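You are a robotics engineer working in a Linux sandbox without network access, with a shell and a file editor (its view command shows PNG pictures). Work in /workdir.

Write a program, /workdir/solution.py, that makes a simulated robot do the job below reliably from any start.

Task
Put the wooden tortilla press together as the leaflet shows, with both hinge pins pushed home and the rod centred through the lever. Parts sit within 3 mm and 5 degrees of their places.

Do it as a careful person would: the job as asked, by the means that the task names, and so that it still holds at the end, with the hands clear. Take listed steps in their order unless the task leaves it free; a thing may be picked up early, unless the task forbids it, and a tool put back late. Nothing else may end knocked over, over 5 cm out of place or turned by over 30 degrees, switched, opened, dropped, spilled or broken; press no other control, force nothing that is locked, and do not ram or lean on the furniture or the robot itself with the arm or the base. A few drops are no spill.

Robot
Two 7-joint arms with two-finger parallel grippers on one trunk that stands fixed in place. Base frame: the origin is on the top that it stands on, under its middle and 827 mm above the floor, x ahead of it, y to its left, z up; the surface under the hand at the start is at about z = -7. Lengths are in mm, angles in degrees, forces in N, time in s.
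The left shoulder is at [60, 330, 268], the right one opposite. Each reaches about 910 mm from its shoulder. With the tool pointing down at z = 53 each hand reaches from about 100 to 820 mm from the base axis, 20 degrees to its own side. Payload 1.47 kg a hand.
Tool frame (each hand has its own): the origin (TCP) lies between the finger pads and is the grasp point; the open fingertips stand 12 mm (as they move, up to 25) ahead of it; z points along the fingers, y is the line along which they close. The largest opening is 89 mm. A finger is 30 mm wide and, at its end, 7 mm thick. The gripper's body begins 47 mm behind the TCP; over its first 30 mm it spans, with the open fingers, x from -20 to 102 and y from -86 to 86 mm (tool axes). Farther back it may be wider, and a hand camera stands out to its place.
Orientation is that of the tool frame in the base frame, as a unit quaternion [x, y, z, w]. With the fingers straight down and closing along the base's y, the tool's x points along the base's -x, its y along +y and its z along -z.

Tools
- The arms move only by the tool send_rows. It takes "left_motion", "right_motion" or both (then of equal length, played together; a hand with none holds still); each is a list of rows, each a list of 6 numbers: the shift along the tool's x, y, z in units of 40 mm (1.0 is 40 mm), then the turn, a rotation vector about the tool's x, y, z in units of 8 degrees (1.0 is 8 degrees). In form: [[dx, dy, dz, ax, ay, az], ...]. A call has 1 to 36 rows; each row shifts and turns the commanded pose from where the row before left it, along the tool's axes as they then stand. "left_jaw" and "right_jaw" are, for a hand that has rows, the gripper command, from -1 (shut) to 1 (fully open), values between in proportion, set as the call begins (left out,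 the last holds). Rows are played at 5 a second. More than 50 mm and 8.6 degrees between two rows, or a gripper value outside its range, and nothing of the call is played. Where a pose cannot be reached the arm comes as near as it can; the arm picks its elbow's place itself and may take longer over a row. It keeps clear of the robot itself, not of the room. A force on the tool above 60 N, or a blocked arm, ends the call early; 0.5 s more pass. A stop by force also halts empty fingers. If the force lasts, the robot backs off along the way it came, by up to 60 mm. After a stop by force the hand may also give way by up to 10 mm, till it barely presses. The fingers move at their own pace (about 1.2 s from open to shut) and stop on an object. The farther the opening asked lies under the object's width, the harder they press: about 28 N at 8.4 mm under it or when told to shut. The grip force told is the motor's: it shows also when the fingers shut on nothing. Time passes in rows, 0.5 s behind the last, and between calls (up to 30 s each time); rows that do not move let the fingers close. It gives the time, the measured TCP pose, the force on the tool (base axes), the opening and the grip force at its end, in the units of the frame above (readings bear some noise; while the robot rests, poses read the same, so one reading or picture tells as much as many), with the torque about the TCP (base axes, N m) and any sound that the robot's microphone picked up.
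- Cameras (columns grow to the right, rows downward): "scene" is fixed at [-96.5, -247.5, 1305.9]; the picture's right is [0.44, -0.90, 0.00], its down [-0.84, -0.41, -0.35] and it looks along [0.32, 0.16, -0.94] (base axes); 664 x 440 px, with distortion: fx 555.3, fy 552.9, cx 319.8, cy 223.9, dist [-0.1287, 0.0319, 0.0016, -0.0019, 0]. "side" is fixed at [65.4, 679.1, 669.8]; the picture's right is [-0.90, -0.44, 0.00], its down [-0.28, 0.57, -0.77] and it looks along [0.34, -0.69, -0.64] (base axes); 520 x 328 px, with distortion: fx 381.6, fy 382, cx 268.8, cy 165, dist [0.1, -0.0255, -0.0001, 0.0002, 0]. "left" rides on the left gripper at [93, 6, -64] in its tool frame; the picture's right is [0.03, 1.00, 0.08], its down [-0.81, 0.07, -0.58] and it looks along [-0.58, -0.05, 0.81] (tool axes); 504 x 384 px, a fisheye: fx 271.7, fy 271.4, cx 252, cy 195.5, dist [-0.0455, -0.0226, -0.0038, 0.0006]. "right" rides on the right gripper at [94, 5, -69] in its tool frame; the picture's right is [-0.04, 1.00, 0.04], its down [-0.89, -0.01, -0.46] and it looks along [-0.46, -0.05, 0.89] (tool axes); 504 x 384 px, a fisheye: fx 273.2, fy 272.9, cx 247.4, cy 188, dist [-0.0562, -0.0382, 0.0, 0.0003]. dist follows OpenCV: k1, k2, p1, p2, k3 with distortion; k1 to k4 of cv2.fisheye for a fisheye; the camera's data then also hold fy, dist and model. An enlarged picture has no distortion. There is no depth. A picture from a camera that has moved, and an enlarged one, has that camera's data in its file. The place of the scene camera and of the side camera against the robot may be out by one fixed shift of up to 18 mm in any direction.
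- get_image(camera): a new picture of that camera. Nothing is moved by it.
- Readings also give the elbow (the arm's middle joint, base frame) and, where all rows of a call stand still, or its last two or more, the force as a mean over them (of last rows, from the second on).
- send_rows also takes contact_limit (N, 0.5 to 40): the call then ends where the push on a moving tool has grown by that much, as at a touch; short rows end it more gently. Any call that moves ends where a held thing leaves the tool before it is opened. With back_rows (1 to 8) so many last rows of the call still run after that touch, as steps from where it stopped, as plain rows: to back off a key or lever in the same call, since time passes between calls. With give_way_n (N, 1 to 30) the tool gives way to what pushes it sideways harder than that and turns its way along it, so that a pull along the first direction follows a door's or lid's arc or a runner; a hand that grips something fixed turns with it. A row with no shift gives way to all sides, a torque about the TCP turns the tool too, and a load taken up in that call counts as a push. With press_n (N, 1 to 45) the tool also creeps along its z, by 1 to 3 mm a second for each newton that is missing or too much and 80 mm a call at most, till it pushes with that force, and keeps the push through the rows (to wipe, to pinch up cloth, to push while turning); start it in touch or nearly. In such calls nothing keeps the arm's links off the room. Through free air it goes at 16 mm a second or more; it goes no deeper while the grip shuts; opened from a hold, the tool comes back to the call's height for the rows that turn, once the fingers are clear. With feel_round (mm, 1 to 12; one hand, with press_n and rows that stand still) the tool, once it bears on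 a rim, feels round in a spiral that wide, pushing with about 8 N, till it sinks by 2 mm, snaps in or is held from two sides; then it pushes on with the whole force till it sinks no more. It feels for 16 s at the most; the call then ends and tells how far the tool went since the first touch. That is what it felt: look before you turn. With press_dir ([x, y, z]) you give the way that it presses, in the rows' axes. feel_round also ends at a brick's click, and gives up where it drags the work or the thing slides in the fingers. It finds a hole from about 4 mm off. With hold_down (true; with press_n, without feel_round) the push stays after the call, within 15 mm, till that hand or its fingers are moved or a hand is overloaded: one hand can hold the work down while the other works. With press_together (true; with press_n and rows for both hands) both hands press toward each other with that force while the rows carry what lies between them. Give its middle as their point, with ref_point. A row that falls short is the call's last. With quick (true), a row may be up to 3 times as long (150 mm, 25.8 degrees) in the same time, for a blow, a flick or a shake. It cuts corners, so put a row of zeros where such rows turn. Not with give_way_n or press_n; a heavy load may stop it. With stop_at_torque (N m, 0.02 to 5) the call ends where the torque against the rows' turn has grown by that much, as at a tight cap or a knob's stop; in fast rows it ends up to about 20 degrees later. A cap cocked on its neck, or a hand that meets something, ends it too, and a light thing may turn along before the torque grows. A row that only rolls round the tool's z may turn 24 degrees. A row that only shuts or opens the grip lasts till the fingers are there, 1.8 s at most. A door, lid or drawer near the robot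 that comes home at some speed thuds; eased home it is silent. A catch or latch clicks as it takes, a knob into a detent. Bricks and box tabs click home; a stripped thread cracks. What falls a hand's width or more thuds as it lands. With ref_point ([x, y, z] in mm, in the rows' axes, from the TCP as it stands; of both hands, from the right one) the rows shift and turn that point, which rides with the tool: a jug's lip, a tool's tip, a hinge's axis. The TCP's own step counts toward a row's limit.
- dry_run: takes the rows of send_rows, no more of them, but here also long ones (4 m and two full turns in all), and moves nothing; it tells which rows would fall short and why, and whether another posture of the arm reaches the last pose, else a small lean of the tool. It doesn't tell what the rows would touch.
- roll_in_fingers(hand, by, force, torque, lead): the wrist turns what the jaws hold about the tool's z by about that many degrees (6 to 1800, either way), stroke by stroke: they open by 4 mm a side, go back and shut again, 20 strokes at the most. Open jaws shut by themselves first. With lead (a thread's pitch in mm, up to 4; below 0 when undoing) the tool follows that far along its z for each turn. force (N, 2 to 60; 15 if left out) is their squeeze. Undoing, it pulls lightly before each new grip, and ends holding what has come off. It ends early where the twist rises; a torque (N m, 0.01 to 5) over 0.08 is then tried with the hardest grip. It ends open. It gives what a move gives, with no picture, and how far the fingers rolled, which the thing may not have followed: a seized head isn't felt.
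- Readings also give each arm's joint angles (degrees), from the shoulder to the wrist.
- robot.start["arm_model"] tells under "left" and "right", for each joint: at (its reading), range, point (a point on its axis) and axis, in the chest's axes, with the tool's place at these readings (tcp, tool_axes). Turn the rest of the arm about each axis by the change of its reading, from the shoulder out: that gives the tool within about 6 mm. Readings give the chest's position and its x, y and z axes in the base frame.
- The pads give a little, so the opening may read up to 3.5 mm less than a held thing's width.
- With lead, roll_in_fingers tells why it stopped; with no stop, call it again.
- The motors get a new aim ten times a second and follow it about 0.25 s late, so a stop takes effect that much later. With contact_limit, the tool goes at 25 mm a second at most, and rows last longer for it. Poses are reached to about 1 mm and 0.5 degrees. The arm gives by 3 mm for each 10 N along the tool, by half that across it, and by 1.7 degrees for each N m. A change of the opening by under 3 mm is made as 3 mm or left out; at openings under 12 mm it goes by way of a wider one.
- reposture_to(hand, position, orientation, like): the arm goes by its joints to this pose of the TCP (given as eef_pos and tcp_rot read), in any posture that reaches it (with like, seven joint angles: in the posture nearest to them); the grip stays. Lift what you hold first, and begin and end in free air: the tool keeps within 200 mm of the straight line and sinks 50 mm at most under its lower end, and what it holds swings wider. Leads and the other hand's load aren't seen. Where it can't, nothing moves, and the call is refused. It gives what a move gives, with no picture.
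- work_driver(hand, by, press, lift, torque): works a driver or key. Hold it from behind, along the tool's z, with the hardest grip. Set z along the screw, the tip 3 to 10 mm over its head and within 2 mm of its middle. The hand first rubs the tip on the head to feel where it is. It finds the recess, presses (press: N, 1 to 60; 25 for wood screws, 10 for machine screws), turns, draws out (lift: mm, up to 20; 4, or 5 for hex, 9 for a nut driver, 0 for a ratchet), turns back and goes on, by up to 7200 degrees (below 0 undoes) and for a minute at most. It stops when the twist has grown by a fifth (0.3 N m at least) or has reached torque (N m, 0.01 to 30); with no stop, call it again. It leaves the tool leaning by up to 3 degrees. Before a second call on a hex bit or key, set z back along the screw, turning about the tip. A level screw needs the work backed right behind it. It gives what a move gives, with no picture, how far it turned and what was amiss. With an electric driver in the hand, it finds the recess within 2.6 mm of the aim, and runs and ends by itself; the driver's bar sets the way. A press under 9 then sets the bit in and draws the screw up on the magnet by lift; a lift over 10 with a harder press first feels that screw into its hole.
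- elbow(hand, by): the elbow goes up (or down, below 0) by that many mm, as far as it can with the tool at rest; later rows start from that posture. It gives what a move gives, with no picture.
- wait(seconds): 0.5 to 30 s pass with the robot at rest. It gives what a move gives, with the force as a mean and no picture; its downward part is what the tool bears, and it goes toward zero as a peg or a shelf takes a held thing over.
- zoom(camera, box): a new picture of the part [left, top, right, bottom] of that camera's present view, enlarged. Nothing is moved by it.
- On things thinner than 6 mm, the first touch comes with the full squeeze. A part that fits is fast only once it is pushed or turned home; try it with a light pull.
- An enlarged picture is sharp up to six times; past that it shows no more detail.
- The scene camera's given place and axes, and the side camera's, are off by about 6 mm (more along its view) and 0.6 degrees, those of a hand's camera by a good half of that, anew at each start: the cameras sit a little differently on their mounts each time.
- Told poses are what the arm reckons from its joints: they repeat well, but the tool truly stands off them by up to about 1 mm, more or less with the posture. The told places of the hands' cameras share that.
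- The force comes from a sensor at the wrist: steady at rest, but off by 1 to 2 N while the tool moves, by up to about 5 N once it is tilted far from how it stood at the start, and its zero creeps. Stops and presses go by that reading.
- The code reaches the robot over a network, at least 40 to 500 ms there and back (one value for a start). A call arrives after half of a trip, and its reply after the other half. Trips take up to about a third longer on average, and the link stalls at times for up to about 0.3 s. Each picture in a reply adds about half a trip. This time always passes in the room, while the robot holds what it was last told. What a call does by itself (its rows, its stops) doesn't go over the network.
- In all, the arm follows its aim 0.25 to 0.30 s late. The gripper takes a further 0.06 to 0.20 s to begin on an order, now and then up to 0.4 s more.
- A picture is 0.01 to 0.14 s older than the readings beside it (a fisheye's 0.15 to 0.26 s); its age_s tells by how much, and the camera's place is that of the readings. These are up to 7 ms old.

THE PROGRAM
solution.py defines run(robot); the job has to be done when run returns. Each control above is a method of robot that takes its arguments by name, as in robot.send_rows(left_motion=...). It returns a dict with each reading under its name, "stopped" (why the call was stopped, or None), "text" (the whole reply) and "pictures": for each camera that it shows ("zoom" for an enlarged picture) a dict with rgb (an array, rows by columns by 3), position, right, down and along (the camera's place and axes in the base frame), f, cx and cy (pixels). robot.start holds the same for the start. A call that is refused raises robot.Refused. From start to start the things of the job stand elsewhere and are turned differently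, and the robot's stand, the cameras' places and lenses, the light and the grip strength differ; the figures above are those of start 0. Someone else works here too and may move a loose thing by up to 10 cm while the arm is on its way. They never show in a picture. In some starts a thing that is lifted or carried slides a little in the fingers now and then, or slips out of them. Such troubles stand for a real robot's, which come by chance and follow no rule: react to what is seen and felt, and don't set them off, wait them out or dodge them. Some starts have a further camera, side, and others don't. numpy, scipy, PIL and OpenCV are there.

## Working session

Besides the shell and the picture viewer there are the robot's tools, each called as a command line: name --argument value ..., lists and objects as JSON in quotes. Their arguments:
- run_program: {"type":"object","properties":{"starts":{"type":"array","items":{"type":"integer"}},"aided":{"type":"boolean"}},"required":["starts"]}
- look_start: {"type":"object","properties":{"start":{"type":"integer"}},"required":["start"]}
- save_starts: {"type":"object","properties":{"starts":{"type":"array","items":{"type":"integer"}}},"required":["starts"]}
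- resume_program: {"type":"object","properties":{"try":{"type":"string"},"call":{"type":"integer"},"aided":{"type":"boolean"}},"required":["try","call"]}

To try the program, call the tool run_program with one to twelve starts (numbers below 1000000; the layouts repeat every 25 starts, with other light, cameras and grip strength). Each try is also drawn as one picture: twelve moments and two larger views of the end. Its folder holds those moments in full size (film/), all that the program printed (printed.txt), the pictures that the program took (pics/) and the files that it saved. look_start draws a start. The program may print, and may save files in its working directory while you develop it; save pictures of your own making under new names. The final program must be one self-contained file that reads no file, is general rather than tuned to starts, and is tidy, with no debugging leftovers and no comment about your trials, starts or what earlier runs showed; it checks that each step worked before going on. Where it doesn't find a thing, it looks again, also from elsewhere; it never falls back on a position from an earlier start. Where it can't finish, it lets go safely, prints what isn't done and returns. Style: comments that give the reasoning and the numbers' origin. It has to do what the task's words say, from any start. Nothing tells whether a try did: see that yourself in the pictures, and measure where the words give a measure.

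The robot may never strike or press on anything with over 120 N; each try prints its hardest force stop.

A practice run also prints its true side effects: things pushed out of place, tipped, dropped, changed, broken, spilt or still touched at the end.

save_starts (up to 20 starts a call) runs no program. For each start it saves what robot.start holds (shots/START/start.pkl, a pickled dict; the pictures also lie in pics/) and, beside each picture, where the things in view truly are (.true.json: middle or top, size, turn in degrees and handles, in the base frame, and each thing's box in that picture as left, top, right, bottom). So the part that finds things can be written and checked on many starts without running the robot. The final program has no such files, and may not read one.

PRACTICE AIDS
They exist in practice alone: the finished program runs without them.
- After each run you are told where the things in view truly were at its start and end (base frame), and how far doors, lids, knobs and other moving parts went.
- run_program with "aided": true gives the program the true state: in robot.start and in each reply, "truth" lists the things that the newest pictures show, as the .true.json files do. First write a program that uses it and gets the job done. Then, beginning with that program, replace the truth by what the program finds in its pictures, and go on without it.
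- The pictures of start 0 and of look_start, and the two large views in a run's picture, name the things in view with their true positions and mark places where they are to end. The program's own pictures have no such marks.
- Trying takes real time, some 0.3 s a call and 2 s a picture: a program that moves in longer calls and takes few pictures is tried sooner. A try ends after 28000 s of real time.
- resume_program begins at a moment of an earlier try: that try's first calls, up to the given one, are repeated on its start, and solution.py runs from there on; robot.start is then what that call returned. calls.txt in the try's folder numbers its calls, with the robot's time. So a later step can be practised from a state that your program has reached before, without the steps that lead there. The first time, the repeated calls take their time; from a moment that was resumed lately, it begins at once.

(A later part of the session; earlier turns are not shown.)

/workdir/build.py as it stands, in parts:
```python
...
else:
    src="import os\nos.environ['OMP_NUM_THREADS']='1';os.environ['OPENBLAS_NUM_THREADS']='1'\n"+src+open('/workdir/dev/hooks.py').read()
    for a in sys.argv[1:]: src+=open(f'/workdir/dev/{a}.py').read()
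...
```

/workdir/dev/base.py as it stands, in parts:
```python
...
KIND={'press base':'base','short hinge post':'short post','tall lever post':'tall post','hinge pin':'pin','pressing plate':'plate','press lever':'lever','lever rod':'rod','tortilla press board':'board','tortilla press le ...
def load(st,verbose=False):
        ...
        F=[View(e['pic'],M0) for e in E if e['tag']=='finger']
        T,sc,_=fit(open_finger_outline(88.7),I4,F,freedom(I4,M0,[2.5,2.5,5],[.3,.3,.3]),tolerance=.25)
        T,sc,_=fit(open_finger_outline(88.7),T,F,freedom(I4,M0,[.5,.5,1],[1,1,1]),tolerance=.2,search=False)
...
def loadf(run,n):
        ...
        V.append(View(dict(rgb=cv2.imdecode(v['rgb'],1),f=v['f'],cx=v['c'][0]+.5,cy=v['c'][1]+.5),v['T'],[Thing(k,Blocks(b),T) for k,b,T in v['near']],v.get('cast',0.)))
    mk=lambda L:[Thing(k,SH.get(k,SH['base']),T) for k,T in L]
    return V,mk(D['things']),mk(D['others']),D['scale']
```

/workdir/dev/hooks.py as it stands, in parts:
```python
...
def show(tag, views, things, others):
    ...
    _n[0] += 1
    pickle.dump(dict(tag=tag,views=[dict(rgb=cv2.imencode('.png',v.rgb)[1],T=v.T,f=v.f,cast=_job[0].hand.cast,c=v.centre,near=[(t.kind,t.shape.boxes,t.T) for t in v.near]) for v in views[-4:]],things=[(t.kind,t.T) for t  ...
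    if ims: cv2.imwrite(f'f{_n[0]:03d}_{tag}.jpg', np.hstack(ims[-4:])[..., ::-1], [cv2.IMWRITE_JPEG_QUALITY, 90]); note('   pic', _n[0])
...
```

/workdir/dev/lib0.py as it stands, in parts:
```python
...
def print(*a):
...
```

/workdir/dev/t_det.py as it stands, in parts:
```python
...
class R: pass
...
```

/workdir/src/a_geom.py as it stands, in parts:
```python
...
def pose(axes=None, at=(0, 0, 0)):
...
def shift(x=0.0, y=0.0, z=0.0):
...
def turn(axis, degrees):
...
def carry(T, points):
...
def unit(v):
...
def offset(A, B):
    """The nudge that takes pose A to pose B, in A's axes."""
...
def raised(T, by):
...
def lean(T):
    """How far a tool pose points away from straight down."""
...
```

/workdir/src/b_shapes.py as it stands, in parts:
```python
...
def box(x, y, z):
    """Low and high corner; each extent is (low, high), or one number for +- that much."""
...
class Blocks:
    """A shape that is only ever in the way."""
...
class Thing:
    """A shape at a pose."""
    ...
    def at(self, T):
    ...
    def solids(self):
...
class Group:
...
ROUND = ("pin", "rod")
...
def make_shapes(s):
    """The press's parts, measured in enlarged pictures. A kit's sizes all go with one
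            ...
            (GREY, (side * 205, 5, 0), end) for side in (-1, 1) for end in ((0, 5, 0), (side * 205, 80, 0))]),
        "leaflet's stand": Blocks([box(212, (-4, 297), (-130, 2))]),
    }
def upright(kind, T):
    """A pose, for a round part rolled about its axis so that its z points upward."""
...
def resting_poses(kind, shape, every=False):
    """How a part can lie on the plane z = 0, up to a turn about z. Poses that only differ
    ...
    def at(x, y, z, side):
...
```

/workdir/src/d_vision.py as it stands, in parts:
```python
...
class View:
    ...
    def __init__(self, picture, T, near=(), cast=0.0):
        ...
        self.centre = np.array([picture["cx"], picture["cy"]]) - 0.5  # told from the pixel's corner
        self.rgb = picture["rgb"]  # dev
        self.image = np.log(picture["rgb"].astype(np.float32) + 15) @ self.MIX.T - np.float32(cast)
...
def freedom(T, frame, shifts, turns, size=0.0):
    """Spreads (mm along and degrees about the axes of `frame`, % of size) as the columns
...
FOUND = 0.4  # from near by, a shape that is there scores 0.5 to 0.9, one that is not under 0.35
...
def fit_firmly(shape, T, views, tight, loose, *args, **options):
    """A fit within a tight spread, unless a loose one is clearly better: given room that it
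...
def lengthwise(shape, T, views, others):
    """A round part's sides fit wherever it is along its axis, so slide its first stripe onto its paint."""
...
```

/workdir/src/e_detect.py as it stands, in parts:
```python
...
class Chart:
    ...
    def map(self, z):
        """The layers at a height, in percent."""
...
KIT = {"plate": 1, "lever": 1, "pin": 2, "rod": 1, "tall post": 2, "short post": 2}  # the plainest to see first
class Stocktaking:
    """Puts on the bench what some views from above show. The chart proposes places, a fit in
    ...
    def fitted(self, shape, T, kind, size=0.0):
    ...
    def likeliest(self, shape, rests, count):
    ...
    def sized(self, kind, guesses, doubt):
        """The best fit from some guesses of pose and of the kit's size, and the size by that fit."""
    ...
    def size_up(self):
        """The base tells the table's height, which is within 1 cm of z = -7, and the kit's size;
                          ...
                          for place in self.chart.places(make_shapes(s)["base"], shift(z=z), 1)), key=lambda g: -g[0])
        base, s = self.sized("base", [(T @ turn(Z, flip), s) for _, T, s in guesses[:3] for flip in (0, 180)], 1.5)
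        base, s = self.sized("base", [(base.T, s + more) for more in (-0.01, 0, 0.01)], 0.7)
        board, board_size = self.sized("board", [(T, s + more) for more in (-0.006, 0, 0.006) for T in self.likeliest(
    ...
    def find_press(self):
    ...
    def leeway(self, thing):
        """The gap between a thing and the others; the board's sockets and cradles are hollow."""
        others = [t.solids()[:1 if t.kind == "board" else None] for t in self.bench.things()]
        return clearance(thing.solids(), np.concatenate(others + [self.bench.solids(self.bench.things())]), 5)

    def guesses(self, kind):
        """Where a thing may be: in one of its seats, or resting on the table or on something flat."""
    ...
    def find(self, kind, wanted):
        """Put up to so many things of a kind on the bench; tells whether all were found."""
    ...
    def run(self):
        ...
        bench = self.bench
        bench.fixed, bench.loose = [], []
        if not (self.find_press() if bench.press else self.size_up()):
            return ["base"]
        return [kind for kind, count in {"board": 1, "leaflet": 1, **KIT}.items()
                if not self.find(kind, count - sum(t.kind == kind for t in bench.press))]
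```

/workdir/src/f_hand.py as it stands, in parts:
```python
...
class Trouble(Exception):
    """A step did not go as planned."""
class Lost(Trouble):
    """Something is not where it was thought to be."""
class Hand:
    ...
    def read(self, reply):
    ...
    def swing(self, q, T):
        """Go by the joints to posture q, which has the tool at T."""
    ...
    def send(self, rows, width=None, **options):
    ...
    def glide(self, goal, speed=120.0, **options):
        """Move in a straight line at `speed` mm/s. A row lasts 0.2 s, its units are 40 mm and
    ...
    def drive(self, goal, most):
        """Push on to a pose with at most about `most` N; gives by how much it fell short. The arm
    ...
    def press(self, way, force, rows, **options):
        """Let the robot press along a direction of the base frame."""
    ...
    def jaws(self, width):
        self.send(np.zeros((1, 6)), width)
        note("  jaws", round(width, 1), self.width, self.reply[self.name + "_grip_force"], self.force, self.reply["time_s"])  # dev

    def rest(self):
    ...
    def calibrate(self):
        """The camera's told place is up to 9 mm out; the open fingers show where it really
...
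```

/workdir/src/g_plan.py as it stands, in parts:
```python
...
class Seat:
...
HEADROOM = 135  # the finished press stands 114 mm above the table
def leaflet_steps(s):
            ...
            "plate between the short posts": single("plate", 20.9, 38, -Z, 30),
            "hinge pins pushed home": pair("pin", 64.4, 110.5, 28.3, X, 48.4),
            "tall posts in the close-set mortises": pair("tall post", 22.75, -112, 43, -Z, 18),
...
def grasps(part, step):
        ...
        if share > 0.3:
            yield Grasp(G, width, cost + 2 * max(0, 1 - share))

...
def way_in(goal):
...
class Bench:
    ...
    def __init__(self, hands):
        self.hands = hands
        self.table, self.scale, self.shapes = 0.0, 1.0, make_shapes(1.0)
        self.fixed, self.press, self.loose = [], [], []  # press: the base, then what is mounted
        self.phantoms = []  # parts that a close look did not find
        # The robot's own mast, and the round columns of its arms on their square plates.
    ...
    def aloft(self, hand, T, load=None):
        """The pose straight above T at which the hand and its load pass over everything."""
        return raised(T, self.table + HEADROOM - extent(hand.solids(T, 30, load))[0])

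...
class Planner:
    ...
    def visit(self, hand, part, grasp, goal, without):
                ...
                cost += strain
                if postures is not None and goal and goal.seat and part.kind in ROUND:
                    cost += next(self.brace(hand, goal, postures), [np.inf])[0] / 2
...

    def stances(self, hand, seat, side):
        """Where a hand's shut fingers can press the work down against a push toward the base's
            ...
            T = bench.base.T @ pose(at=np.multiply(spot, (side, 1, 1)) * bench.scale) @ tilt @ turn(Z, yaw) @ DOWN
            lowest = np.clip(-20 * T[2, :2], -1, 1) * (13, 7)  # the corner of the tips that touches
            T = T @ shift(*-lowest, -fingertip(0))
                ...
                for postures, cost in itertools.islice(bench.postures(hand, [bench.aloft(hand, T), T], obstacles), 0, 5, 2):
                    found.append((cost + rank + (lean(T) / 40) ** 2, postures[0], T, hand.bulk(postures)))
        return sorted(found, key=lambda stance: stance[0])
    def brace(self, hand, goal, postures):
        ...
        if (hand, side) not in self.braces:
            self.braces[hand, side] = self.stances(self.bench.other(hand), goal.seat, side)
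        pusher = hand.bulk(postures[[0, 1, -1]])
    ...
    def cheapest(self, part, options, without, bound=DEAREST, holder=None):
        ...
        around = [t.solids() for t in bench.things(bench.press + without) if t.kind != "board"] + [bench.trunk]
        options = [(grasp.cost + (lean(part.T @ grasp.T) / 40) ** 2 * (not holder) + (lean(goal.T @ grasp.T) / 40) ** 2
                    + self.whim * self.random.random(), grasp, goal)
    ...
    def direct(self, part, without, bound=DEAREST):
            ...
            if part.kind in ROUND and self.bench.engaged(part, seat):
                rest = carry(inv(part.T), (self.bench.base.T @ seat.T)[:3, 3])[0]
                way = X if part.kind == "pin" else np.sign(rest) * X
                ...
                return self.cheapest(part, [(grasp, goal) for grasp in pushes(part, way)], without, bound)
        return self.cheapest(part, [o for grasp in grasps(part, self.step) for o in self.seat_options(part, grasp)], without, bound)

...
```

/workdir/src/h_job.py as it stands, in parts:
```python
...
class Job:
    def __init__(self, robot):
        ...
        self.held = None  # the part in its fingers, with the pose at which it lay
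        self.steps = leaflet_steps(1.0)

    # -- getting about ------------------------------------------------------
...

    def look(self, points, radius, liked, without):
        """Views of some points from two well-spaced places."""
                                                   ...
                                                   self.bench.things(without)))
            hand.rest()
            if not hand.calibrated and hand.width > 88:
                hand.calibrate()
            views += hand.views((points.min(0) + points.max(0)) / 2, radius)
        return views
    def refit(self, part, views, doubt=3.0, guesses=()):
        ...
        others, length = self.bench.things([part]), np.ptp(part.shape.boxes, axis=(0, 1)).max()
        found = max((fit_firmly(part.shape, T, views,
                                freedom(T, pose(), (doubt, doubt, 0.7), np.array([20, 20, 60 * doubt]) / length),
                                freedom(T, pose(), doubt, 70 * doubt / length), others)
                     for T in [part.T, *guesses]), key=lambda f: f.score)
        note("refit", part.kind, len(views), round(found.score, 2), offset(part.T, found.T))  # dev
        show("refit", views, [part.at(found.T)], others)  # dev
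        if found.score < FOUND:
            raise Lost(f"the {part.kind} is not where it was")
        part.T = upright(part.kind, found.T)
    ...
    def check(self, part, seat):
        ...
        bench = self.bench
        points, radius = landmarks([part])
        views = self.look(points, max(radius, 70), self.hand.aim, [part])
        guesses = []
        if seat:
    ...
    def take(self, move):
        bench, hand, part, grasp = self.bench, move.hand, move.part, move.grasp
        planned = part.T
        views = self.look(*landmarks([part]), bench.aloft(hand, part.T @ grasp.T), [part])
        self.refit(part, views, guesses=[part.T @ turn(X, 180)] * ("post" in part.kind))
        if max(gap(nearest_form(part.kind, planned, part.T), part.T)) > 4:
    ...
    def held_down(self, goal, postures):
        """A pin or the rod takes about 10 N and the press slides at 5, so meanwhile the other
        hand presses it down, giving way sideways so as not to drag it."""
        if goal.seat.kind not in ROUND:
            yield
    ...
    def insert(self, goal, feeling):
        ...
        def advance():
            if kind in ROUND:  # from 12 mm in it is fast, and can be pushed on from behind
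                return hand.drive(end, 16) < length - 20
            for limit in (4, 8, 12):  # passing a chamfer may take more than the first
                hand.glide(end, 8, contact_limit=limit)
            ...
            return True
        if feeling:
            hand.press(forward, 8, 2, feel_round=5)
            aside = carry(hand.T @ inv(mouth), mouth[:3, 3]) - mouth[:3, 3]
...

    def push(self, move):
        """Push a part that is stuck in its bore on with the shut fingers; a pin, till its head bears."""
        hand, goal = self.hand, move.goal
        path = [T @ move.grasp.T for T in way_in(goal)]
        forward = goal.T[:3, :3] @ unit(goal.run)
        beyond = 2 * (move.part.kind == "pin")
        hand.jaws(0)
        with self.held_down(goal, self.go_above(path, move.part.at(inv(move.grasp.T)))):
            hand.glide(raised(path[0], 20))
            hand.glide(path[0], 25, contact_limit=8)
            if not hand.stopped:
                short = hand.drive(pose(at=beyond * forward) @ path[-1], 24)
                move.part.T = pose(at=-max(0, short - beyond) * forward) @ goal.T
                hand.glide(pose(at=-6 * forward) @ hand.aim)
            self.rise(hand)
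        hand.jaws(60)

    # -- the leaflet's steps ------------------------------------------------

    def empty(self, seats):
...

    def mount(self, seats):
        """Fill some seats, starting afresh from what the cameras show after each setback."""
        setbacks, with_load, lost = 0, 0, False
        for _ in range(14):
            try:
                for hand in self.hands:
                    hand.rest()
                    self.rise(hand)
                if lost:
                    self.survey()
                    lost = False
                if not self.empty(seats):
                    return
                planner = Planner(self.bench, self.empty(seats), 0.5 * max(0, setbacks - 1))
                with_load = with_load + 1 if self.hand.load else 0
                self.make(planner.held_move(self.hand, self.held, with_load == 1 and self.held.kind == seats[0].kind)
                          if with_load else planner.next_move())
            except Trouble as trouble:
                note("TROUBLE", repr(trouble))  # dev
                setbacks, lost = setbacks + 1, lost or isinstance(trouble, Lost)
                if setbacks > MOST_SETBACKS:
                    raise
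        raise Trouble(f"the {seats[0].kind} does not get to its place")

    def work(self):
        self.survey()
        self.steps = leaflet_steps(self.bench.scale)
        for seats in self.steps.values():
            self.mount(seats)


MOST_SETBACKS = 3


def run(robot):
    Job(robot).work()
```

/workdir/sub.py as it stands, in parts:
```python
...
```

```bash
cd /workdir && sed -i 's/T,sc,_=fit/T,sc,*_=fit/' dev/base.py; cat > det.sh <<'E'
(python dev/t_det.py 0 1 2 3 4 5 > /tmp/a.txt 2>&1 & python dev/t_det.py 6 7 8 9 10 11 > /tmp/b.txt 2>&1; wait); cat /tmp/a.txt /tmp/b.txt | sed 's/\b0\././g'
E
bash det.sh
```

```text
start 0 missing [] ds% -.07 table -6.5 [(np.float64(.89), .9987), (np.float64(.9), .9983), (np.float64(.77), .9993), (np.float64(.9), .9993)] 44 s
    board .7 leafl 23.8 base 1.2 plate 1.5 lever 1.9 pin 1.1 pin .7 rod 1.1 tall  1.1 tall  1.1 short 1.2 short .8
    leafl1:1.05/.87 leafl0:.61/.35 plate1:.75/.68 plate0:.1/.0 lever1:.99/.76 lever0:.16/-.02 pin2:.87/.6 pin1:.85/.48 pin0:.13/.01 rod1:.53/.12 rod0:.44/.2 tall 2:.88/.83 tall 1:.83/.73 tall 0:.39/.27 short2:.84/.77 short1:.81/.71 short0:.46/.32
start 1 missing [] ds% -.13 table -5.7 [(np.float64(.24), .9995), (np.float64(.89), .9989), (np.float64(.78), .9986), (np.float64(.9), .9987)] 44 s
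    board 1.0 leafl 23.8 base .8 plate 1.2 lever 1.1 pin .7 pin .9 rod 1.6 tall  .6 tall  1.1 short 1.3 short 1.1
    leafl1:1.12/.97 leafl0:.63/.36 plate1:.67/.56 plate0:.13/.07 lever1:.91/.59 lever0:.18/.12 pin2:1.0/.77 pin1:.96/.68 pin0:.37/.1 rod1:.86/.65 rod0:.71/.44 tall 2:.88/.81 tall 1:.88/.8 tall 0:.69/.44 short2:.81/.73 short1:.8/.73 short0:.62/.41
start 2 missing [] ds% -.12 table -6.6 [(np.float64(.13), .9989), (np.float64(.77), .9987), (np.float64(.67), .9988), (np.float64(.77), .9988)] 42 s
    board 1.1 leafl 24.9 base 1.9 plate 1.6 lever 2.1 pin .4 pin 3.0 rod 1.9 tall  1.5 tall  1.2 short 1.6 short .9
    leafl1:1.09/.91 leafl0:.6/.25 plate1:.77/.69 plate0:.1/.06 lever1:.78/.68 lever0:.18/.03 pin2:.71/.49 pin1:.7/.42 pin0:.31/.12 rod1:.69/.2 rod0:-.01/.03 tall 2:.77/.7 tall 1:.75/.7 tall 0:.4/.31 short2:.79/.71 short1:.72/.63 short0:.6/.33
start 3 missing [] ds% -.23 table -5.4 [(np.float64(.25), .9937), (np.float64(.51), .9949), (np.float64(.44), .9978), (np.float64(.5), .9977)] 42 s
    board 1.1 leafl 25.3 base 1.2 plate 1.2 lever 1.4 pin .3 pin 1.4 rod 1.8 tall  1.4 tall  3.2 short 2.1 short 2.4
    leafl1:.99/.8 leafl0:.5/.22 plate1:.83/.78 plate0:.17/.01 lever1:.51/.38 lever0:.17/.05 pin2:1.01/.81 pin1:.75/.51 pin0:.38/.19 rod1:.6/.41 rod0:.43/.22 tall 2:.58/.42 tall 1:.43/.38 tall 0:.42/.23 short2:.64/.58 short1:.67/.54 short0:.67/.44
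start 4 missing [] ds% -.09 table -1.0 [(np.float64(.79), .9968), (np.float64(.87), .9969), (np.float64(.63), .9991), (np.float64(.86), .9991)] 43 s
    board 1.0 leafl 24.7 base .5 plate 1.5 lever .2 pin 1.1 pin 2.1 rod 398.3 tall  1.1 tall  .9 short 1.0 short 1.0
    leafl1:1.04/.81 leafl0:.65/.29 plate1:.6/.52 plate0:.09/-.01 lever1:.65/.53 lever0:-.1/-.07 pin2:.7/.35 pin1:.56/.26 pin0:.21/.03 rod1:.9/.7 rod0:.82/.59 tall 2:.79/.74 tall 1:.6/.53 tall 0:.48/.22 short2:.81/.77 short1:.8/.75 short0:.51/.39
start 5 missing [] ds% .05 table -3.9 [(np.float64(.54), 1.0013), (np.float64(.74), 1.0), (np.float64(.75), 1.0005), (np.float64(.76), 1.0005)] 41 s
    board 1.4 leafl 26.3 base 1.6 plate 1.6 lever .4 pin .9 pin 1.8 rod 502.2 tall  .6 tall  .8 short .5 short .4
    leafl1:1.09/.9 leafl0:.55/.42 plate1:.69/.58 plate0:.14/.06 lever1:.86/.61 lever0:.07/.08 pin2:.82/.47 pin1:.83/.4 pin0:.17/-.03 rod1:.86/.57 rod0:.72/.4 tall 2:.84/.76 tall 1:.79/.7 tall 0:.34/.13 short2:.87/.83 short1:.79/.71 short0:.47/.15
start 6 missing [] ds% -.19 table -9.9 [(np.float64(.7), .9982), (np.float64(.78), .998), (np.float64(.72), .9981), (np.float64(.78), .9981)] 43 s
    board 1.0 leafl 22.8 base 1.1 plate 1.3 lever .8 pin 1.3 pin .6 rod 533.4 tall  .7 tall  .4 short .9 short .6
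    leafl1:1.08/.88 leafl0:.53/.09 plate1:.69/.62 plate0:.15/.04 lever1:.68/.53 lever0:.21/.03 pin2:.69/.45 pin1:.67/.36 pin0:.21/.08 rod1:.98/.75 rod0:.79/.45 tall 2:.85/.76 tall 1:.82/.72 tall 0:.29/.18 short2:.83/.78 short1:.74/.63 short0:.49/.23
start 7 missing [] ds% .21 table -7.2 [(np.float64(.83), 1.0009), (np.float64(.84), 1.0013), (np.float64(.73), 1.0021), (np.float64(.84), 1.0021)] 43 s
    board 1.0 leafl 26.9 base 1.5 plate 1.7 lever 1.0 pin 1.1 pin 1.2 rod 1.3 tall  .5 tall  .9 short 1.2 short 1.0
    leafl1:.98/.75 leafl0:.6/.36 plate1:.66/.6 plate0:.11/-.0 lever1:.94/.74 lever0:.09/.01 pin2:.71/.35 pin1:.59/.26 pin0:.19/.11 rod1:.78/.48 rod0:.52/.17 tall 2:.83/.74 tall 1:.77/.68 tall 0:.35/.18 short2:.8/.72 short1:.72/.58 short0:.33/.11
start 8 missing [] ds% -.05 table .5 [(np.float64(.28), 1.0), (np.float64(.68), 1.0006), (np.float64(.63), .9996), (np.float64(.68), .9995)] 42 s
    board .8 leafl 22.7 base 1.1 plate .5 lever 2.4 pin 1.6 pin 3.4 rod 479.3 tall  2.1 tall  4.2 short 2.0 short 1.9
    leafl1:.96/.64 leafl0:.38/.27 plate1:.69/.63 plate0:.07/.0 lever1:.81/.51 lever0:.22/.05 pin2:.8/.47 pin1:.79/.41 pin0:.25/.02 rod1:.63/.3 rod0:.52/.16 tall 2:.74/.67 tall 1:.72/.6 tall 0:.32/.12 short2:.86/.81 short1:.81/.77 short0:.45/.27
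start 9 missing [] ds% .04 table -10.2 [(np.float64(.56), 1.0005), (np.float64(.87), 1.0008), (np.float64(.79), 1.0005), (np.float64(.87), 1.0004)] 41 s
    board .5 leafl 25.3 base 1.0 plate 1.3 lever .4 pin 1.6 pin 1.2 rod 379.4 tall  1.1 tall  1.0 short 1.3 short 75.8
    leafl1:1.0/.79 leafl0:.49/.32 plate1:.72/.66 plate0:.12/.04 lever1:.97/.77 lever0:.19/.04 pin2:.82/.49 pin1:.72/.35 pin0:.24/.0 rod1:1.02/.79 rod0:1.02/.78 tall 2:.91/.86 tall 1:.75/.59 tall 0:.58/.25 short2:.61/.45 short1:.52/.22 short0:.3/.17
start 10 missing [] ds% .18 table -2.9 [(np.float64(.49), 1.0051), (np.float64(.52), 1.0052), (np.float64(.42), 1.0018), (np.float64(.54), 1.0018)] 41 s
    board 1.5 leafl 25.4 base 1.1 plate 1.2 lever 1.9 pin 1.5 pin 1.9 rod 604.0 tall  1.9 tall  2.4 short 2.3 short 3.0
    leafl1:.85/.58 leafl0:.35/.27 plate1:.8/.76 plate0:.04/-.01 lever1:.87/.68 lever0:.31/.15 pin2:.85/.5 pin1:.75/.44 pin0:.31/.2 rod1:.98/.67 rod0:.71/.45 tall 2:.84/.77 tall 1:.81/.73 tall 0:.25/.09 short2:.77/.72 short1:.69/.54 short0:.27/.23
start 11 missing [] ds% -.01 table -10.0 [(np.float64(.62), .9967), (np.float64(.78), .9954), (np.float64(.71), .9999), (np.float64(.74), .9999)] 42 s
    board 1.1 leafl 29.4 base .9 plate 1.7 lever 1.2 pin 2.1 pin 2.3 rod 408.0 tall  1.0 tall  1.6 short 1.2 short .6
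    leafl1:.83/.57 leafl0:.72/.37 plate1:.65/.58 plate0:.12/.05 lever1:.48/.29 lever0:.05/.07 pin2:1.05/.89 pin1:.79/.45 pin0:.32/.2 rod1:.73/.48 rod0:.69/.29 tall 2:.84/.8 tall 1:.79/.7 tall 0:.63/.33 short2:.78/.71 short1:.57/.4 short0:.54/.26
```

```bash
cd /workdir && python - <<'E'
from sub import *
sub('src/e_detect.py',
('''[(T @ turn(Z, flip), s) for _, T, s in guesses[:3] for flip in (0, 180)], 1.5)
        base, s = self.sized("base", [(base.T, s + more) for more in (-0.01, 0, 0.01)], 0.7)''','''[(T, s) for _, T, s in guesses[:3]], 1.5)
        base, s = self.sized("base", [(base.T @ turn(Z, flip), s + more) for flip in (0, 180) for more in (-0.01, 0, 0.01)], 0.7)'''),
('''        """The gap between a thing and the others; the board's sockets and cradles are hollow."""
        others = [t.solids()[:1 if t.kind == "board" else None] for t in self.bench.things()]
''','''        """The gap between a thing and the others. The board's sockets and cradles are hollow; the
        leaflet's margin looks just like the rod, which therefore has to be well clear of it."""
        others = [t.solids()[:1 if t.kind == "board" else None] for t in self.bench.things()]
        others += [t.at(t.T @ shift(0, -8, 12)).solids() for t in self.bench.fixed if (t.kind, thing.kind) == ("stand", "rod")]
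'''))
E
cat > dev/t_det2.py <<'E'
__name__='x';exec(open('/workdir/dev/t_det.py').read())
st=9;V,tr=load(st);V=[v for v in V if v.tag=='survey']
r=R();r.start=pickle.load(open(f'/workdir/shots/{st}/start.pkl','rb'));j=Job(r);b=j.bench
s,tb,Th=pickle.load(open(f'v/stock{st}.pkl','rb'));SH=make_shapes(s);b.scale,b.shapes,b.table=s,SH,tb
for k,T in Th:
    if k!='short post': (b.press if k=='base' else b.loose if k in KIT else b.fixed).append(Thing(k,SH[k],T))
    if k=='leaflet': b.fixed.append(Thing('stand',SH["leaflet's stand"],T))
S=Stocktaking(b,V);k='short post';X_=[x for x in tr if KIND.get(x['name'])==k];print(X_)
rests=[raised(T,z) for T in resting_poses(k,SH[k]) for z in (tb,tb+10*s)]
for i,T in enumerate(S.likeliest(SH[k],rests,30)):
    d=[np.linalg.norm(T[:3,3]-x['centre']) for x in X_]
    if min(d)<8: f=S.fitted(SH[k],T,k);print(i,np.round(d),S.leeway(Thing(k,SH[k],T)),T[2,:3],f[1:3],S.leeway(Thing(k,SH[k],f.T)))
E
python dev/t_det2.py; python dev/v_stock.py 9
```

```text
[{'name': 'short hinge post', 'centre': [598.0, -153.0, 2.0], 'size': [23.0, 32.0, 46.0], 'yaw': -179.0, 'tilt': 90, 'foot_top_z': [-10.0, 13.0], 'box': [406, 146, 423, 167]}, {'name': 'short hinge post', 'centre': [592.0, -20.0, 2.0], 'size': [23.0, 32.0, 46.0], 'yaw': -79.0, 'tilt': 90, 'foot_top_z': [-10.0, 13.0], 'box': [358, 127, 373, 147]}]
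2 [  1. 134.] -4.183760035483147 [-1.  0.  0.] (np.float64(0.5813900232315063), 0.3693933001872852) -3.9156539594012543
13 [131.   2.] -1.573618382305142 [-1.  0.  0.] (np.float64(0.6143878102302551), 0.4509755789982429) -0.5236277001104099
14 [133.   1.] -1.563380238834469 [-1.  0.  0.] (np.float64(0.6144578456878662), 0.4509399527804907) -0.5170539192941135
71 [133.   6.] -1.904912068084741e-07 [0. 1. 0.] (np.float64(0.29482683539390564), 0.1620536018598969) -0.023533640613173645
79 [  6. 130.] -0.4451615213025093 [0. 1. 0.] (np.float64(0.19461549818515778), 0.035342852709194024) -0.7797181601523846
```

```bash
cd /workdir && python - <<'E'
from sub import *
sub('src/b_shapes.py',("Blocks([box(212, (-4, 297), (-130, 2))])","Blocks([box(210, (0, 297), (-130, 0))])"))
sub('src/g_plan.py',
('pair("pin", 64.4, 110.5, 28.3, X, 48.4)','pair("pin", 64.8, 110.5, 28.3, X, 48)'),
('''            yield Grasp(G, width, cost + 2 * max(0, 1 - share))''',
'''            # A pin that slides back under its push should slide into the pads, not out at their tips.
            yield Grasp(G, width, cost + 2 * max(0, 1 - share) + 4 * max(0, -z[0]) * (part.kind == "pin"))'''),
("goal and goal.seat and part.kind in ROUND:",'goal and goal.seat and part.kind == "pin":'),
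("self.stances(self.bench.other(hand), goal.seat, side)","self.stances(self.bench.other(hand), side)"),
("self.table, self.scale, self.shapes = 0.0, 1.0","self.table, self.scale, self.shapes = -7.0, 1.0"),
('''        self.phantoms = []''','''        self.headroom = 300  # over the table: till it has been surveyed, more than the leaflet's height
        self.phantoms = []'''),
("self.table + HEADROOM - extent","self.table + self.headroom - extent"),
)
between('src/g_plan.py','    def stances(','            lowest = ','''    def stances(self, hand, side):
        """How a hand's shut fingers can press the work down while a pin is pushed toward the
        base's `side`: on the post of that side, which leaves the plate free to line up."""
        bench = self.bench
        leans = [pose()] + [turn(Z, bearing) @ turn(Y, side * by) @ turn(Z, -bearing)
                            for by in (20, 35) for bearing in (0, -50, 50, -100, 100)]
        obstacles, found = bench.solids(), []
        for tilt, yaw in itertools.product(leans, range(0, 360, 90)):
            T = bench.base.T @ pose(at=np.array([68 * side, 110.5, 45]) * bench.scale) @ tilt @ turn(Z, yaw) @ DOWN
''')
sub('src/g_plan.py',("cost + rank + (lean","cost + (lean"))
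between('src/g_plan.py','                rest = carry(inv(part.T), (self','        return self.cheapest(part, [o for','''                T = nearest_form(part.kind, self.bench.base.T @ seat.T, part.T)
                way = X if part.kind == "pin" or offset(T, part.T)[0] < 0 else -X
                tail = -reach(part.shape, -way) * way
                goal = Goal(T, tail - carry(inv(T) @ part.T, tail) + 7 * way, seat)
                return self.cheapest(part, [(grasp, goal) for grasp in pushes(part, way)], without, bound)
''')

sub('src/h_job.py',
('''            hand.rest()
            if not hand.calibrated and hand.width > 88:
                hand.calibrate()
''','''            hand.rest()
'''),
('''        found = max((fit_firmly(part.shape, T, views,
                                freedom(T, pose(), (doubt, doubt, 0.7), np.array([20, 20, 60 * doubt]) / length),
                                freedom(T, pose(), doubt, 70 * doubt / length), others)
                     for T in [part.T, *guesses]), key=lambda f: f.score)
''','''
        def attempt(T, doubt):
            return fit_firmly(part.shape, T, views,
                              freedom(T, pose(), (doubt, doubt, 0.7), np.array([20, 20, 60 * doubt]) / length),
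                              freedom(T, pose(), doubt, 70 * doubt / length), others)

        found = max((attempt(T, doubt) for T in [part.T, *guesses]), key=lambda f: f.score)
        if part.kind in ROUND:
            slid = lengthwise(part.shape, found.T, views, others)
            if gap(slid, found.T)[0] > 2 or part.kind == "rod":
                found = attempt(slid, 1.0)
'''),
('''            raise Lost(f"the {part.kind} is not where it was")''','''            self.bench.phantoms.append(part.at(part.T))
            raise Lost(f"the {part.kind} is not where it was")'''),
('''        if found.score < FOUND:
            raise Lost("the base''','''        if found.score < FOUND - 0.1:  # its parts shift a little in their play
            raise Lost("the base'''),
("max(radius, 70), self.hand.aim","max(radius, 80), self.hand.aim"),
('''            guesses = [part.T @ shift(x) for x in (-18, -9, 9)] if part.kind in ROUND \\
                else [nearest_form(part.kind, bench.base.T @ seat.T, part.T)]
''','''            guesses = [lengthwise(part.shape, part.T, views, bench.things([part])) if part.kind in ROUND
                       else nearest_form(part.kind, bench.base.T @ seat.T, part.T)]
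'''),
('''        """A pin or the rod takes about 10 N and the press slides at 5, so meanwhile the other
        hand presses it down, giving way sideways so as not to drag it."""
        if goal.seat.kind not in ROUND:''','''        """A pin takes 6 to 14 N and the press slides at about 6, so meanwhile the other
        hand presses it down, giving way sideways so as not to drag it."""
        if goal.seat.kind != "pin":'''),
('''            if kind in ROUND:  # from 12 mm in it is fast, and can be pushed on from behind
                return hand.drive(end, 16) < length - 20
            for limit in (4, 8, 12):  # passing a chamfer may take more than the first''',
'''            if kind == "pin":  # from 9 mm in it is fast, and can be pushed on from behind
                return hand.drive(end, 17) < length - 15
            for limit in (3, 5) if kind == "rod" else (4, 8, 12):  # passing a chamfer may take more than the first'''),
("        if feeling:\n","        if feeling and kind not in ROUND:  # those would be levered out of the fingers\n"),
)
between('src/h_job.py','    def push(','    # -- the leaflet','''    def push(self, move):
        """Push a part that is stuck in its bore on with the shut fingers; a pin, till its head bears."""
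        hand, part, goal = self.hand, move.part, move.goal
        start, _, end = path = [T @ move.grasp.T for T in way_in(goal)]
        forward = goal.T[:3, :3] @ unit(goal.run)
        hand.jaws(0)
        with self.held_down(goal, self.go_above(path, part.at(inv(move.grasp.T)))):
            hand.glide(raised(start, 22))
            hand.glide(start, 20, contact_limit=4)
            if not hand.stopped:
                if part.kind == "pin":
                    hand.drive(pose(at=3 * forward) @ end, 26)
                else:
                    hand.glide(end, 12, contact_limit=5)
                part.T = pose(at=-max(0, (end - hand.T)[:3, 3] @ forward) * forward) @ goal.T
                hand.glide(pose(at=-6 * forward) @ hand.aim)
            self.rise(hand)

''')
sub('src/h_job.py',
('''        points, radius = landmarks([part])
        views = self.look(''','''        points, radius = landmarks([part])
        self.hand.jaws(Hand.OPEN)
        views = self.look('''),
('''        planned = part.T
''','''        planned = part.T
        hand.jaws(Hand.OPEN)
'''),
('''    def look(self, points''','''    def overview(self, hand, aside):
        """Views of a hand's half of the table from 400 mm, overlapping by two thirds. The far
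        row is seen leaning outward and the near row inward, which keeps the arm within its reach."""
        self.use(hand)
        hand.jaws(Hand.OPEN)
        views = []
        for row, (x, tilt) in enumerate(((210, 8), (375, 0), (540, -12))):
            for y in (360, 220, 75)[::(-1) ** row]:
                target = np.array([x + aside, hand.side * (y - aside), 0])
                T = turn(Y, tilt) @ turn(X, -8 * hand.side) @ turn(Z, 90 * hand.side) @ DOWN
                T[:3, 3] = target - T[:3, :3] @ (400 * turn(Y, -18)[:3, 2] + hand.mount[:3, 3])
                postures, _ = self.bench.posture(hand, [T], self.bench.solids())
                if postures is None:
                    continue
                with contextlib.suppress(Trouble):
                    self.swing(hand, postures[0], T)
                    hand.rest()
                    if not hand.calibrated:
                        hand.calibrate()
                    views += hand.views(target, 225)
        return views

    def survey(self):
        """Find everything on the table anew; what is missing is looked for from other places too."""
        views = []
        for _ in range(2):
            aside = next(self.asides)
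            for hand in (self.hand, self.bench.other(self.hand)):
                views += self.overview(hand, aside)
            missing = Stocktaking(self.bench, views).run()
            note("SURVEY", len(views), "missing", missing)  # dev
            keep_survey(self, views)  # dev
            if not missing:
                return
        if set(missing) - set(KIT):
            raise Lost(f"the {missing[0]} is nowhere to be seen")

    def look(self, points'''),
('''        self.steps = leaflet_steps(1.0)
''','''        self.asides = itertools.cycle((0, 35, -30))  # no survey repeats the places of the one before
'''),
)
between('src/h_job.py','    def mount(',None,'''    def mount(self, seats):
        """Fill some seats, starting afresh from what the cameras show after each setback."""
        setbacks, with_load, lost = 0, 0, not self.bench.press
        for _ in range(MOST_MOVES):
            try:
                for hand in self.hands:
                    hand.rest()
                    self.rise(hand)
                if lost and not self.hand.load:  # a load would be in the camera's way, and is put back first
                    self.survey()
                    lost = False
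                if not self.empty(seats):
                    return
                planner = Planner(self.bench, self.empty(seats), 0.5 * max(0, setbacks - 1))
                with_load = with_load + 1 if self.hand.load else 0
                once_more = with_load == 1 and not lost and self.held.kind == seats[0].kind
                self.make(planner.held_move(self.hand, self.held, once_more) if with_load else planner.next_move())
            except Trouble as trouble:
                note("TROUBLE", repr(trouble))  # dev
                setbacks, lost = setbacks + 1, lost or isinstance(trouble, Lost)
                if setbacks > MOST_SETBACKS:
                    raise
        raise Trouble(f"the {seats[0].kind} does not get to its place")

    def inspect(self):
        """Measure every part of the finished press; what has left its place counts as loose again."""
        bench, views = self.bench, []
        for y in (110, -110):
            points, radius = landmarks(bench.press, carry(bench.base.T, (0, y, 40)), 115)
            views += self.look(points, radius, self.hand.aim, bench.press)
        self.refit_press(views, bench.base.T[:3, 3])
        for part in bench.press[1:]:
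            self.refit(part, views, 1.5)
            note("SEEN finally", part.kind, min((bench.misfit(part, s) for s in bench.seats() if s.kind == part.kind), key=sum))  # dev
            if not any(part.kind == seat.kind and (bench.misfit(part, seat) < IN_PLACE).all() for seat in bench.seats()):
                bench.press.remove(part)
                bench.loose.append(part)

    def work(self):
        for _ in range(2):
            for step in leaflet_steps(1):
                if not self.bench.press:
                    self.mount([])
                self.mount(leaflet_steps(self.bench.scale)[step])
            self.inspect()
            # Pins and rod can be pushed once more; the other parts are locked in by them.
            if not self.bench.loose or any(part.kind not in ROUND for part in self.bench.loose):
                return

    def withdraw(self):
        """Leave with empty hands, clear of the work."""
        for hand in self.hands:
            with contextlib.suppress(Trouble):
                self.rise(hand)


MOST_MOVES, MOST_SETBACKS = 14, 3


def run(robot):
    job = Job(robot)
    job.work()
    job.withdraw()
    note("DONE", [part.kind for part in job.bench.loose])  # dev
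''')
sub('src/e_detect.py',('''        bench.fixed, bench.loose = [], []
        if not (self.find_press() if bench.press else self.size_up()):
            return ["base"]
        return [kind for kind, count in {"board": 1, "leaflet": 1, **KIT}.items()
                if not self.find(kind, count - sum(t.kind == kind for t in bench.press))]
''','''        bench.fixed, bench.loose = [], []
        if not (self.find_press() if bench.press else self.size_up()):
            return ["base"]
        return [kind for kind, count in {"board": 1, "leaflet": 1, **KIT}.items()
                if not self.find(kind, count - sum(t.kind == kind for t in bench.press))]
'''))
sub('src/g_plan.py',("        self.headroom = 300  # over the table: till it has been surveyed, more than the leaflet's height\n",""),("self.table + self.headroom - extent","self.table + HEADROOM - extent"))
sub('src/f_hand.py',('''        self.send(np.zeros((1, 6)), width)
''','''        if abs(width - self.width) > 1:
            self.send(np.zeros((1, 6)), width)
'''))
open('dev/hooks.py','a').write('''def keep_survey(job, views):
    _n[0] += 1; b = job.bench
    pickle.dump(dict(tag='survey',views=[dict(rgb=cv2.imencode('.png',v.rgb)[1],T=v.T,f=v.f,cast=v.cast,c=v.centre,near=[(t.kind,t.shape.boxes,t.T) for t in v.near]) for v in views],things=[(t.kind,t.T) for t in b.press],others=[(t.kind,t.T) for t in b.fixed+b.loose],scale=b.scale),open(f'f{_n[0]:03d}.pkl','wb')); note('   survey pic', _n[0])
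    if _n[0] == 1:
        pickle.dump({k: v for k, v in job.robot.start.items()}, open('start.pkl', 'wb'))
''')
sub('dev/hooks.py',("cast=_job[0].hand.cast","cast=v.cast"))
sub('src/d_vision.py',('self.rgb = picture["rgb"]  # dev','self.rgb, self.cast = picture["rgb"], cast  # dev'))
sub('dev/base.py',("SH.get(k,SH['base'])","SH.get(k,SH[\"leaflet's stand\" if k=='stand' else 'base'])"))
E
cat > dev/t_plan.py <<'E'
exec(open('/workdir/dev/base.py').read())
note=lambda *a:0
class R: pass
def play(j,out=print):
    b=j.bench;ok=True
    for name,seats in leaflet_steps(b.scale).items():
        for k in range(8):
            if not j.empty(seats): break
            t=time.time();pl=Planner(b,j.empty(seats))
            try: m=pl.next_move()
            except Trouble as e:
                ok=False;p=[p for p in b.loose if p.kind==seats[0].kind][0];out('  NONE',e,p.T[:3,3],round(time.time()-t,1));p.T=b.base.T@j.empty(seats)[0].T;continue
            out(f" {m.part.kind[:5]} {m.hand.name[0]} {m.cost:.1f} {lean(m.part.T@m.grasp.T):.0f}/{lean(m.goal.T@m.grasp.T):.0f}",'PUSH' if not m.grasp.width else '' if m.goal.seat else f'STAGE{m.goal.T[:3,3].round()}',f'{time.time()-t:.0f}s',end=';')
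            m.part.T=upright(m.part.kind,m.goal.T)
    out();return ok
def setup(st):
    r=R();r.start=pickle.load(open(f'/workdir/shots/{st}/start.pkl','rb'));j=Job(r);b=j.bench
    s,tb,Th=pickle.load(open(f'/workdir/v/stock{st}.pkl','rb'));SH=make_shapes(s);b.scale,b.shapes,b.table=s,SH,tb
    for k,T in Th:
        (b.press if k=='base' else b.loose if k in KIT else b.fixed).append(Thing(k,SH[k],T))
        if k=='leaflet': b.fixed.append(Thing('stand',SH["leaflet's stand"],T))
    return j
if __name__=='__main__':
  for st in map(int,sys.argv[1:]):
    print('start',st,end=':');play(setup(st))
E
cat > plan.sh <<'E'
(python dev/t_plan.py 0 1 2 3 4 5 > /tmp/a.txt 2>&1 & python dev/t_plan.py 6 7 8 9 10 11 > /tmp/b.txt 2>&1; wait); cat /tmp/a.txt /tmp/b.txt
E
bash det.sh | grep -v leafl1 | cut -c1-140
```

```text
start 0 missing [] ds% -.07 table -6.5 [(np.float64(.89), .9987), (np.float64(.9), .9983), (np.float64(.77), .9993), (np.float64(.9), .9993)
    board .7 leafl 23.8 base 1.2 plate 1.5 lever 1.9 pin 1.1 pin .7 rod 1.1 tall  1.1 tall  1.1 short 1.2 short .8
start 1 missing [] ds% -.13 table -5.7 [(np.float64(.24), .9995), (np.float64(.89), .9989), (np.float64(.78), .9986), (np.float64(.9), .9987
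    board 1.0 leafl 23.8 base .8 plate 1.2 lever 1.1 pin .7 pin .9 rod 1.6 tall  .6 tall  1.1 short 1.3 short 1.1
start 2 missing [] ds% -.12 table -6.6 [(np.float64(.13), .9989), (np.float64(.77), .9987), (np.float64(.67), .9988), (np.float64(.77), .998
    board 1.1 leafl 24.9 base 1.9 plate 1.6 lever 2.1 pin .4 pin 3.0 rod 404.4 tall  1.5 tall  1.2 short 1.6 short .9
start 3 missing [] ds% -.21 table -5.3 [(np.float64(.24), .9983), (np.float64(.79), .996), (np.float64(.52), .9979), (np.float64(.75), .9979
    board 1.1 leafl 25.3 base 1.0 plate 1.1 lever 1.4 pin .2 pin 1.4 rod 2.0 tall  1.4 tall  3.2 short 2.1 short 2.5
start 4 missing [] ds% -.09 table -1.0 [(np.float64(.79), .9968), (np.float64(.87), .9969), (np.float64(.63), .9991), (np.float64(.86), .999
    board 1.0 leafl 24.7 base .5 plate 1.5 lever .2 pin 1.1 pin 2.1 rod 459.3 tall  1.1 tall  .9 short 1.0 short 1.0
start 5 missing [] ds% .05 table -3.9 [(np.float64(.54), 1.0013), (np.float64(.74), 1.0), (np.float64(.75), 1.0005), (np.float64(.76), 1.000
    board 1.4 leafl 26.3 base 1.6 plate 1.6 lever .4 pin .9 pin 1.8 rod 471.3 tall  .6 tall  .8 short .5 short .4
start 6 missing [] ds% -.19 table -9.9 [(np.float64(.7), .9982), (np.float64(.78), .998), (np.float64(.72), .9981), (np.float64(.78), .9981)
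    board 1.0 leafl 22.8 base 1.1 plate 1.3 lever .8 pin 1.3 pin .6 rod 485.3 tall  .7 tall  .4 short .9 short .6
start 7 missing [] ds% .21 table -7.2 [(np.float64(.83), 1.0009), (np.float64(.84), 1.0013), (np.float64(.73), 1.0021), (np.float64(.84), 1.
    board 1.0 leafl 26.9 base 1.5 plate 1.7 lever 1.0 pin 1.1 pin 1.2 rod 1.3 tall  .5 tall  .9 short 1.2 short 1.0
start 8 missing [] ds% -.05 table .5 [(np.float64(.28), 1.0), (np.float64(.68), 1.0006), (np.float64(.63), .9996), (np.float64(.68), .9995)]
    board .8 leafl 22.7 base 1.1 plate .5 lever 2.4 pin 1.6 pin 3.4 rod 494.5 tall  2.1 tall  4.2 short 2.0 short 1.9
start 9 missing [] ds% .04 table -10.2 [(np.float64(.56), 1.0005), (np.float64(.87), 1.0008), (np.float64(.79), 1.0005), (np.float64(.87), 1
    board .5 leafl 25.3 base 1.0 plate 1.3 lever .4 pin 1.6 pin 1.2 rod 343.3 tall  1.1 tall  1.0 short 1.3 short 1.0
start 10 missing [] ds% .18 table -2.9 [(np.float64(.49), 1.0051), (np.float64(.52), 1.0052), (np.float64(.42), 1.0018), (np.float64(.54), 1
    board 1.5 leafl 25.4 base 1.1 plate 1.2 lever 1.9 pin 1.5 pin 1.9 rod 584.4 tall  1.9 tall  2.4 short 2.3 short 3.0
start 11 missing [] ds% -.01 table -10.0 [(np.float64(.62), .9967), (np.float64(.78), .9954), (np.float64(.71), .9999), (np.float64(.74), .9
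    board 1.1 leafl 29.4 base .9 plate 1.7 lever 1.2 pin 2.1 pin 2.3 rod 2.2 tall  1.0 tall  1.6 short 1.2 short .6
```

```bash
cd /workdir && timeout 570 bash plan.sh
```

```text
start 0: short r 0.7 0/0  0s; short l 1.3 15/15  0s; plate r 2.7 0/0  0s; pin l 3.7 9/15  8s; pin r 4.6 31/30  1s; tall  l 1.0 0/0  1s; tall  r 1.5 0/0  1s; lever l 1.3 0/0  0s; rod l 3.4 0/0  2s; rod l 0.6 0/0 PUSH 0s;
start 1: short l 0.6 0/0  0s; short r 1.6 15/15  0s; plate r 1.9 0/0  0s; pin l 2.7 6/0  3s; pin l 4.3 6/0  3s; pin l 0.7 0/0 PUSH 1s; tall  r 0.9 0/0  1s; tall  r 2.4 15/15  1s; lever l 4.4 0/0  0s; rod l 3.1 14/21  2s; rod r 0.4 0/0 PUSH 0s;
start 2: short r 0.9 0/0  0s; short r 1.9 0/0  0s; plate l 3.2 15/15  0s; pin l 6.4 19/52  41s; pin l 3.2 30/30 PUSH 2s; pin r 7.6 31/21  28s; pin r 2.6 15/15 PUSH 2s; tall  r 1.1 0/0  1s; tall  r 2.3 15/15  1s; lever l 1.9 0/0  0s; rod l 2.5 21/15  2s; rod r 0.5 0/0 PUSH 0s;
start 3: short r 0.7 0/0  0s; short l 1.9 0/0  0s; plate r 2.9 0/0  0s; pin l 3.2 16/0  6s; pin r 4.7 17/15  2s; tall  l 1.3 15/15  1s; tall  r 5.1 30/60  0s; lever l 1.3 0/0  0s; rod l 3.6 0/15  3s; rod l 0.6 0/0 PUSH 0s;
start 4: short l 0.6 0/0  0s; short r 1.0 0/0  0s; plate l 3.0 15/15  0s; pin l 3.2 6/0  5s; pin r 9.0 8/21 STAGE[420.   0.  66.] 10s; pin r 2.9 9/15  4s; tall  r 0.5 0/0  0s; tall  l 9.4 0/0 STAGE[ 400. -140.   17.] 2s; tall  l 6.3 30/60  1s; lever r 2.7 15/15  0s; rod l 2.7 15/0  3s; rod l 0.6 0/0 PUSH 0s;
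start 5: short r 0.7 0/0  0s; short l 0.9 0/0  0s; plate r 1.5 0/0  0s; pin l 3.1 6/0  6s; pin r 4.1 6/0  4s; tall  r 1.0 15/15  0s; tall  l 2.0 15/15  1s; lever r 1.3 0/0  0s; rod l 2.8 15/0  3s; rod l 0.6 0/0 PUSH 0s;
start 6: short l 0.8 0/0  0s; short r 1.0 0/0  0s; plate r 1.8 0/0  0s; pin l 3.2 9/15  6s; pin r 7.7 6/6 STAGE[400. -60.  56.] 10s; pin r 2.5 6/15  2s; tall  l 1.1 15/15  1s; tall  l 1.8 0/0  0s; lever l 1.7 0/0  0s; rod l 2.6 15/0  2s; rod l 0.6 0/0 PUSH 0s;
start 7: short l 1.0 0/0  0s; short r 1.7 0/0  0s; plate r 2.0 0/0  0s; pin l 2.7 6/0  7s; pin l 6.7 9/9 STAGE[400.   0.  64.] 9s; pin r 2.9 6/0  3s; tall  l 0.7 0/0  1s; tall  r 2.2 15/15  1s; lever l 1.4 0/0  0s; rod l 3.9 19/15  2s; rod l 0.6 0/0 PUSH 0s;
start 8: short r 1.2 0/0  0s; short l 2.6 15/15  0s; plate r 1.8 0/0  0s; pin r 4.0 6/15  14s; pin l 4.6 19/15  4s; tall  r 1.2 0/0  1s; tall  r 9.3 15/15 STAGE[340.  40.  70.] 2s; tall  r 4.9 30/60  0s; lever l 0.9 0/0  0s; rod l 4.2 0/0  2s; rod l 0.5 0/0 PUSH 0s;
start 9: short r 12.5 45/45 STAGE[300.   0.  39.] 2s; short r 5.0 30/60  0s; rod r 3.4 15/15 STAGE[400.   0.   3.] 3s; short r 12.2 45/45 STAGE[440.   0.  11.] 2s; short l 4.7 45/45  0s; plate r 2.4 0/0  0s; pin r 2.8 6/0  8s; pin r 4.6 18/15  3s; tall  l 0.7 0/0  0s; tall  l 8.7 15/15 STAGE[460.   0.   9.] 2s; tall  l 4.9 30/60  0s; lever l 2.3 0/0  0s; rod l 3.2 0/0  1s; rod l 0.1 0/0 PUSH 0s;
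start 10: short r 1.2 0/0  0s; short l 1.6 15/15  0s; plate r 1.9 0/0  0s; pin r 2.3 6/0  7s; pin l 3.1 16/0  2s; tall  l 0.9 0/0  1s; tall  r 1.7 0/0  1s; lever l 1.3 0/0  0s; rod l 2.5 0/0  2s; rod l 0.6 0/0 PUSH 0s;
start 11: short l 0.6 0/0  0s; short l 0.8 0/0  0s; plate r 2.1 0/0  0s; pin l 3.2 6/0  7s; pin l 11.4 53/54 STAGE[400.   0.  56.] 18s; pin r 2.7 16/0  2s; tall  l 1.2 0/0  1s; tall  r 1.9 0/0  1s; lever l 1.7 0/0  0s; rod l 3.9 0/15  2s; rod l 0.7 0/0 PUSH 0s;
```

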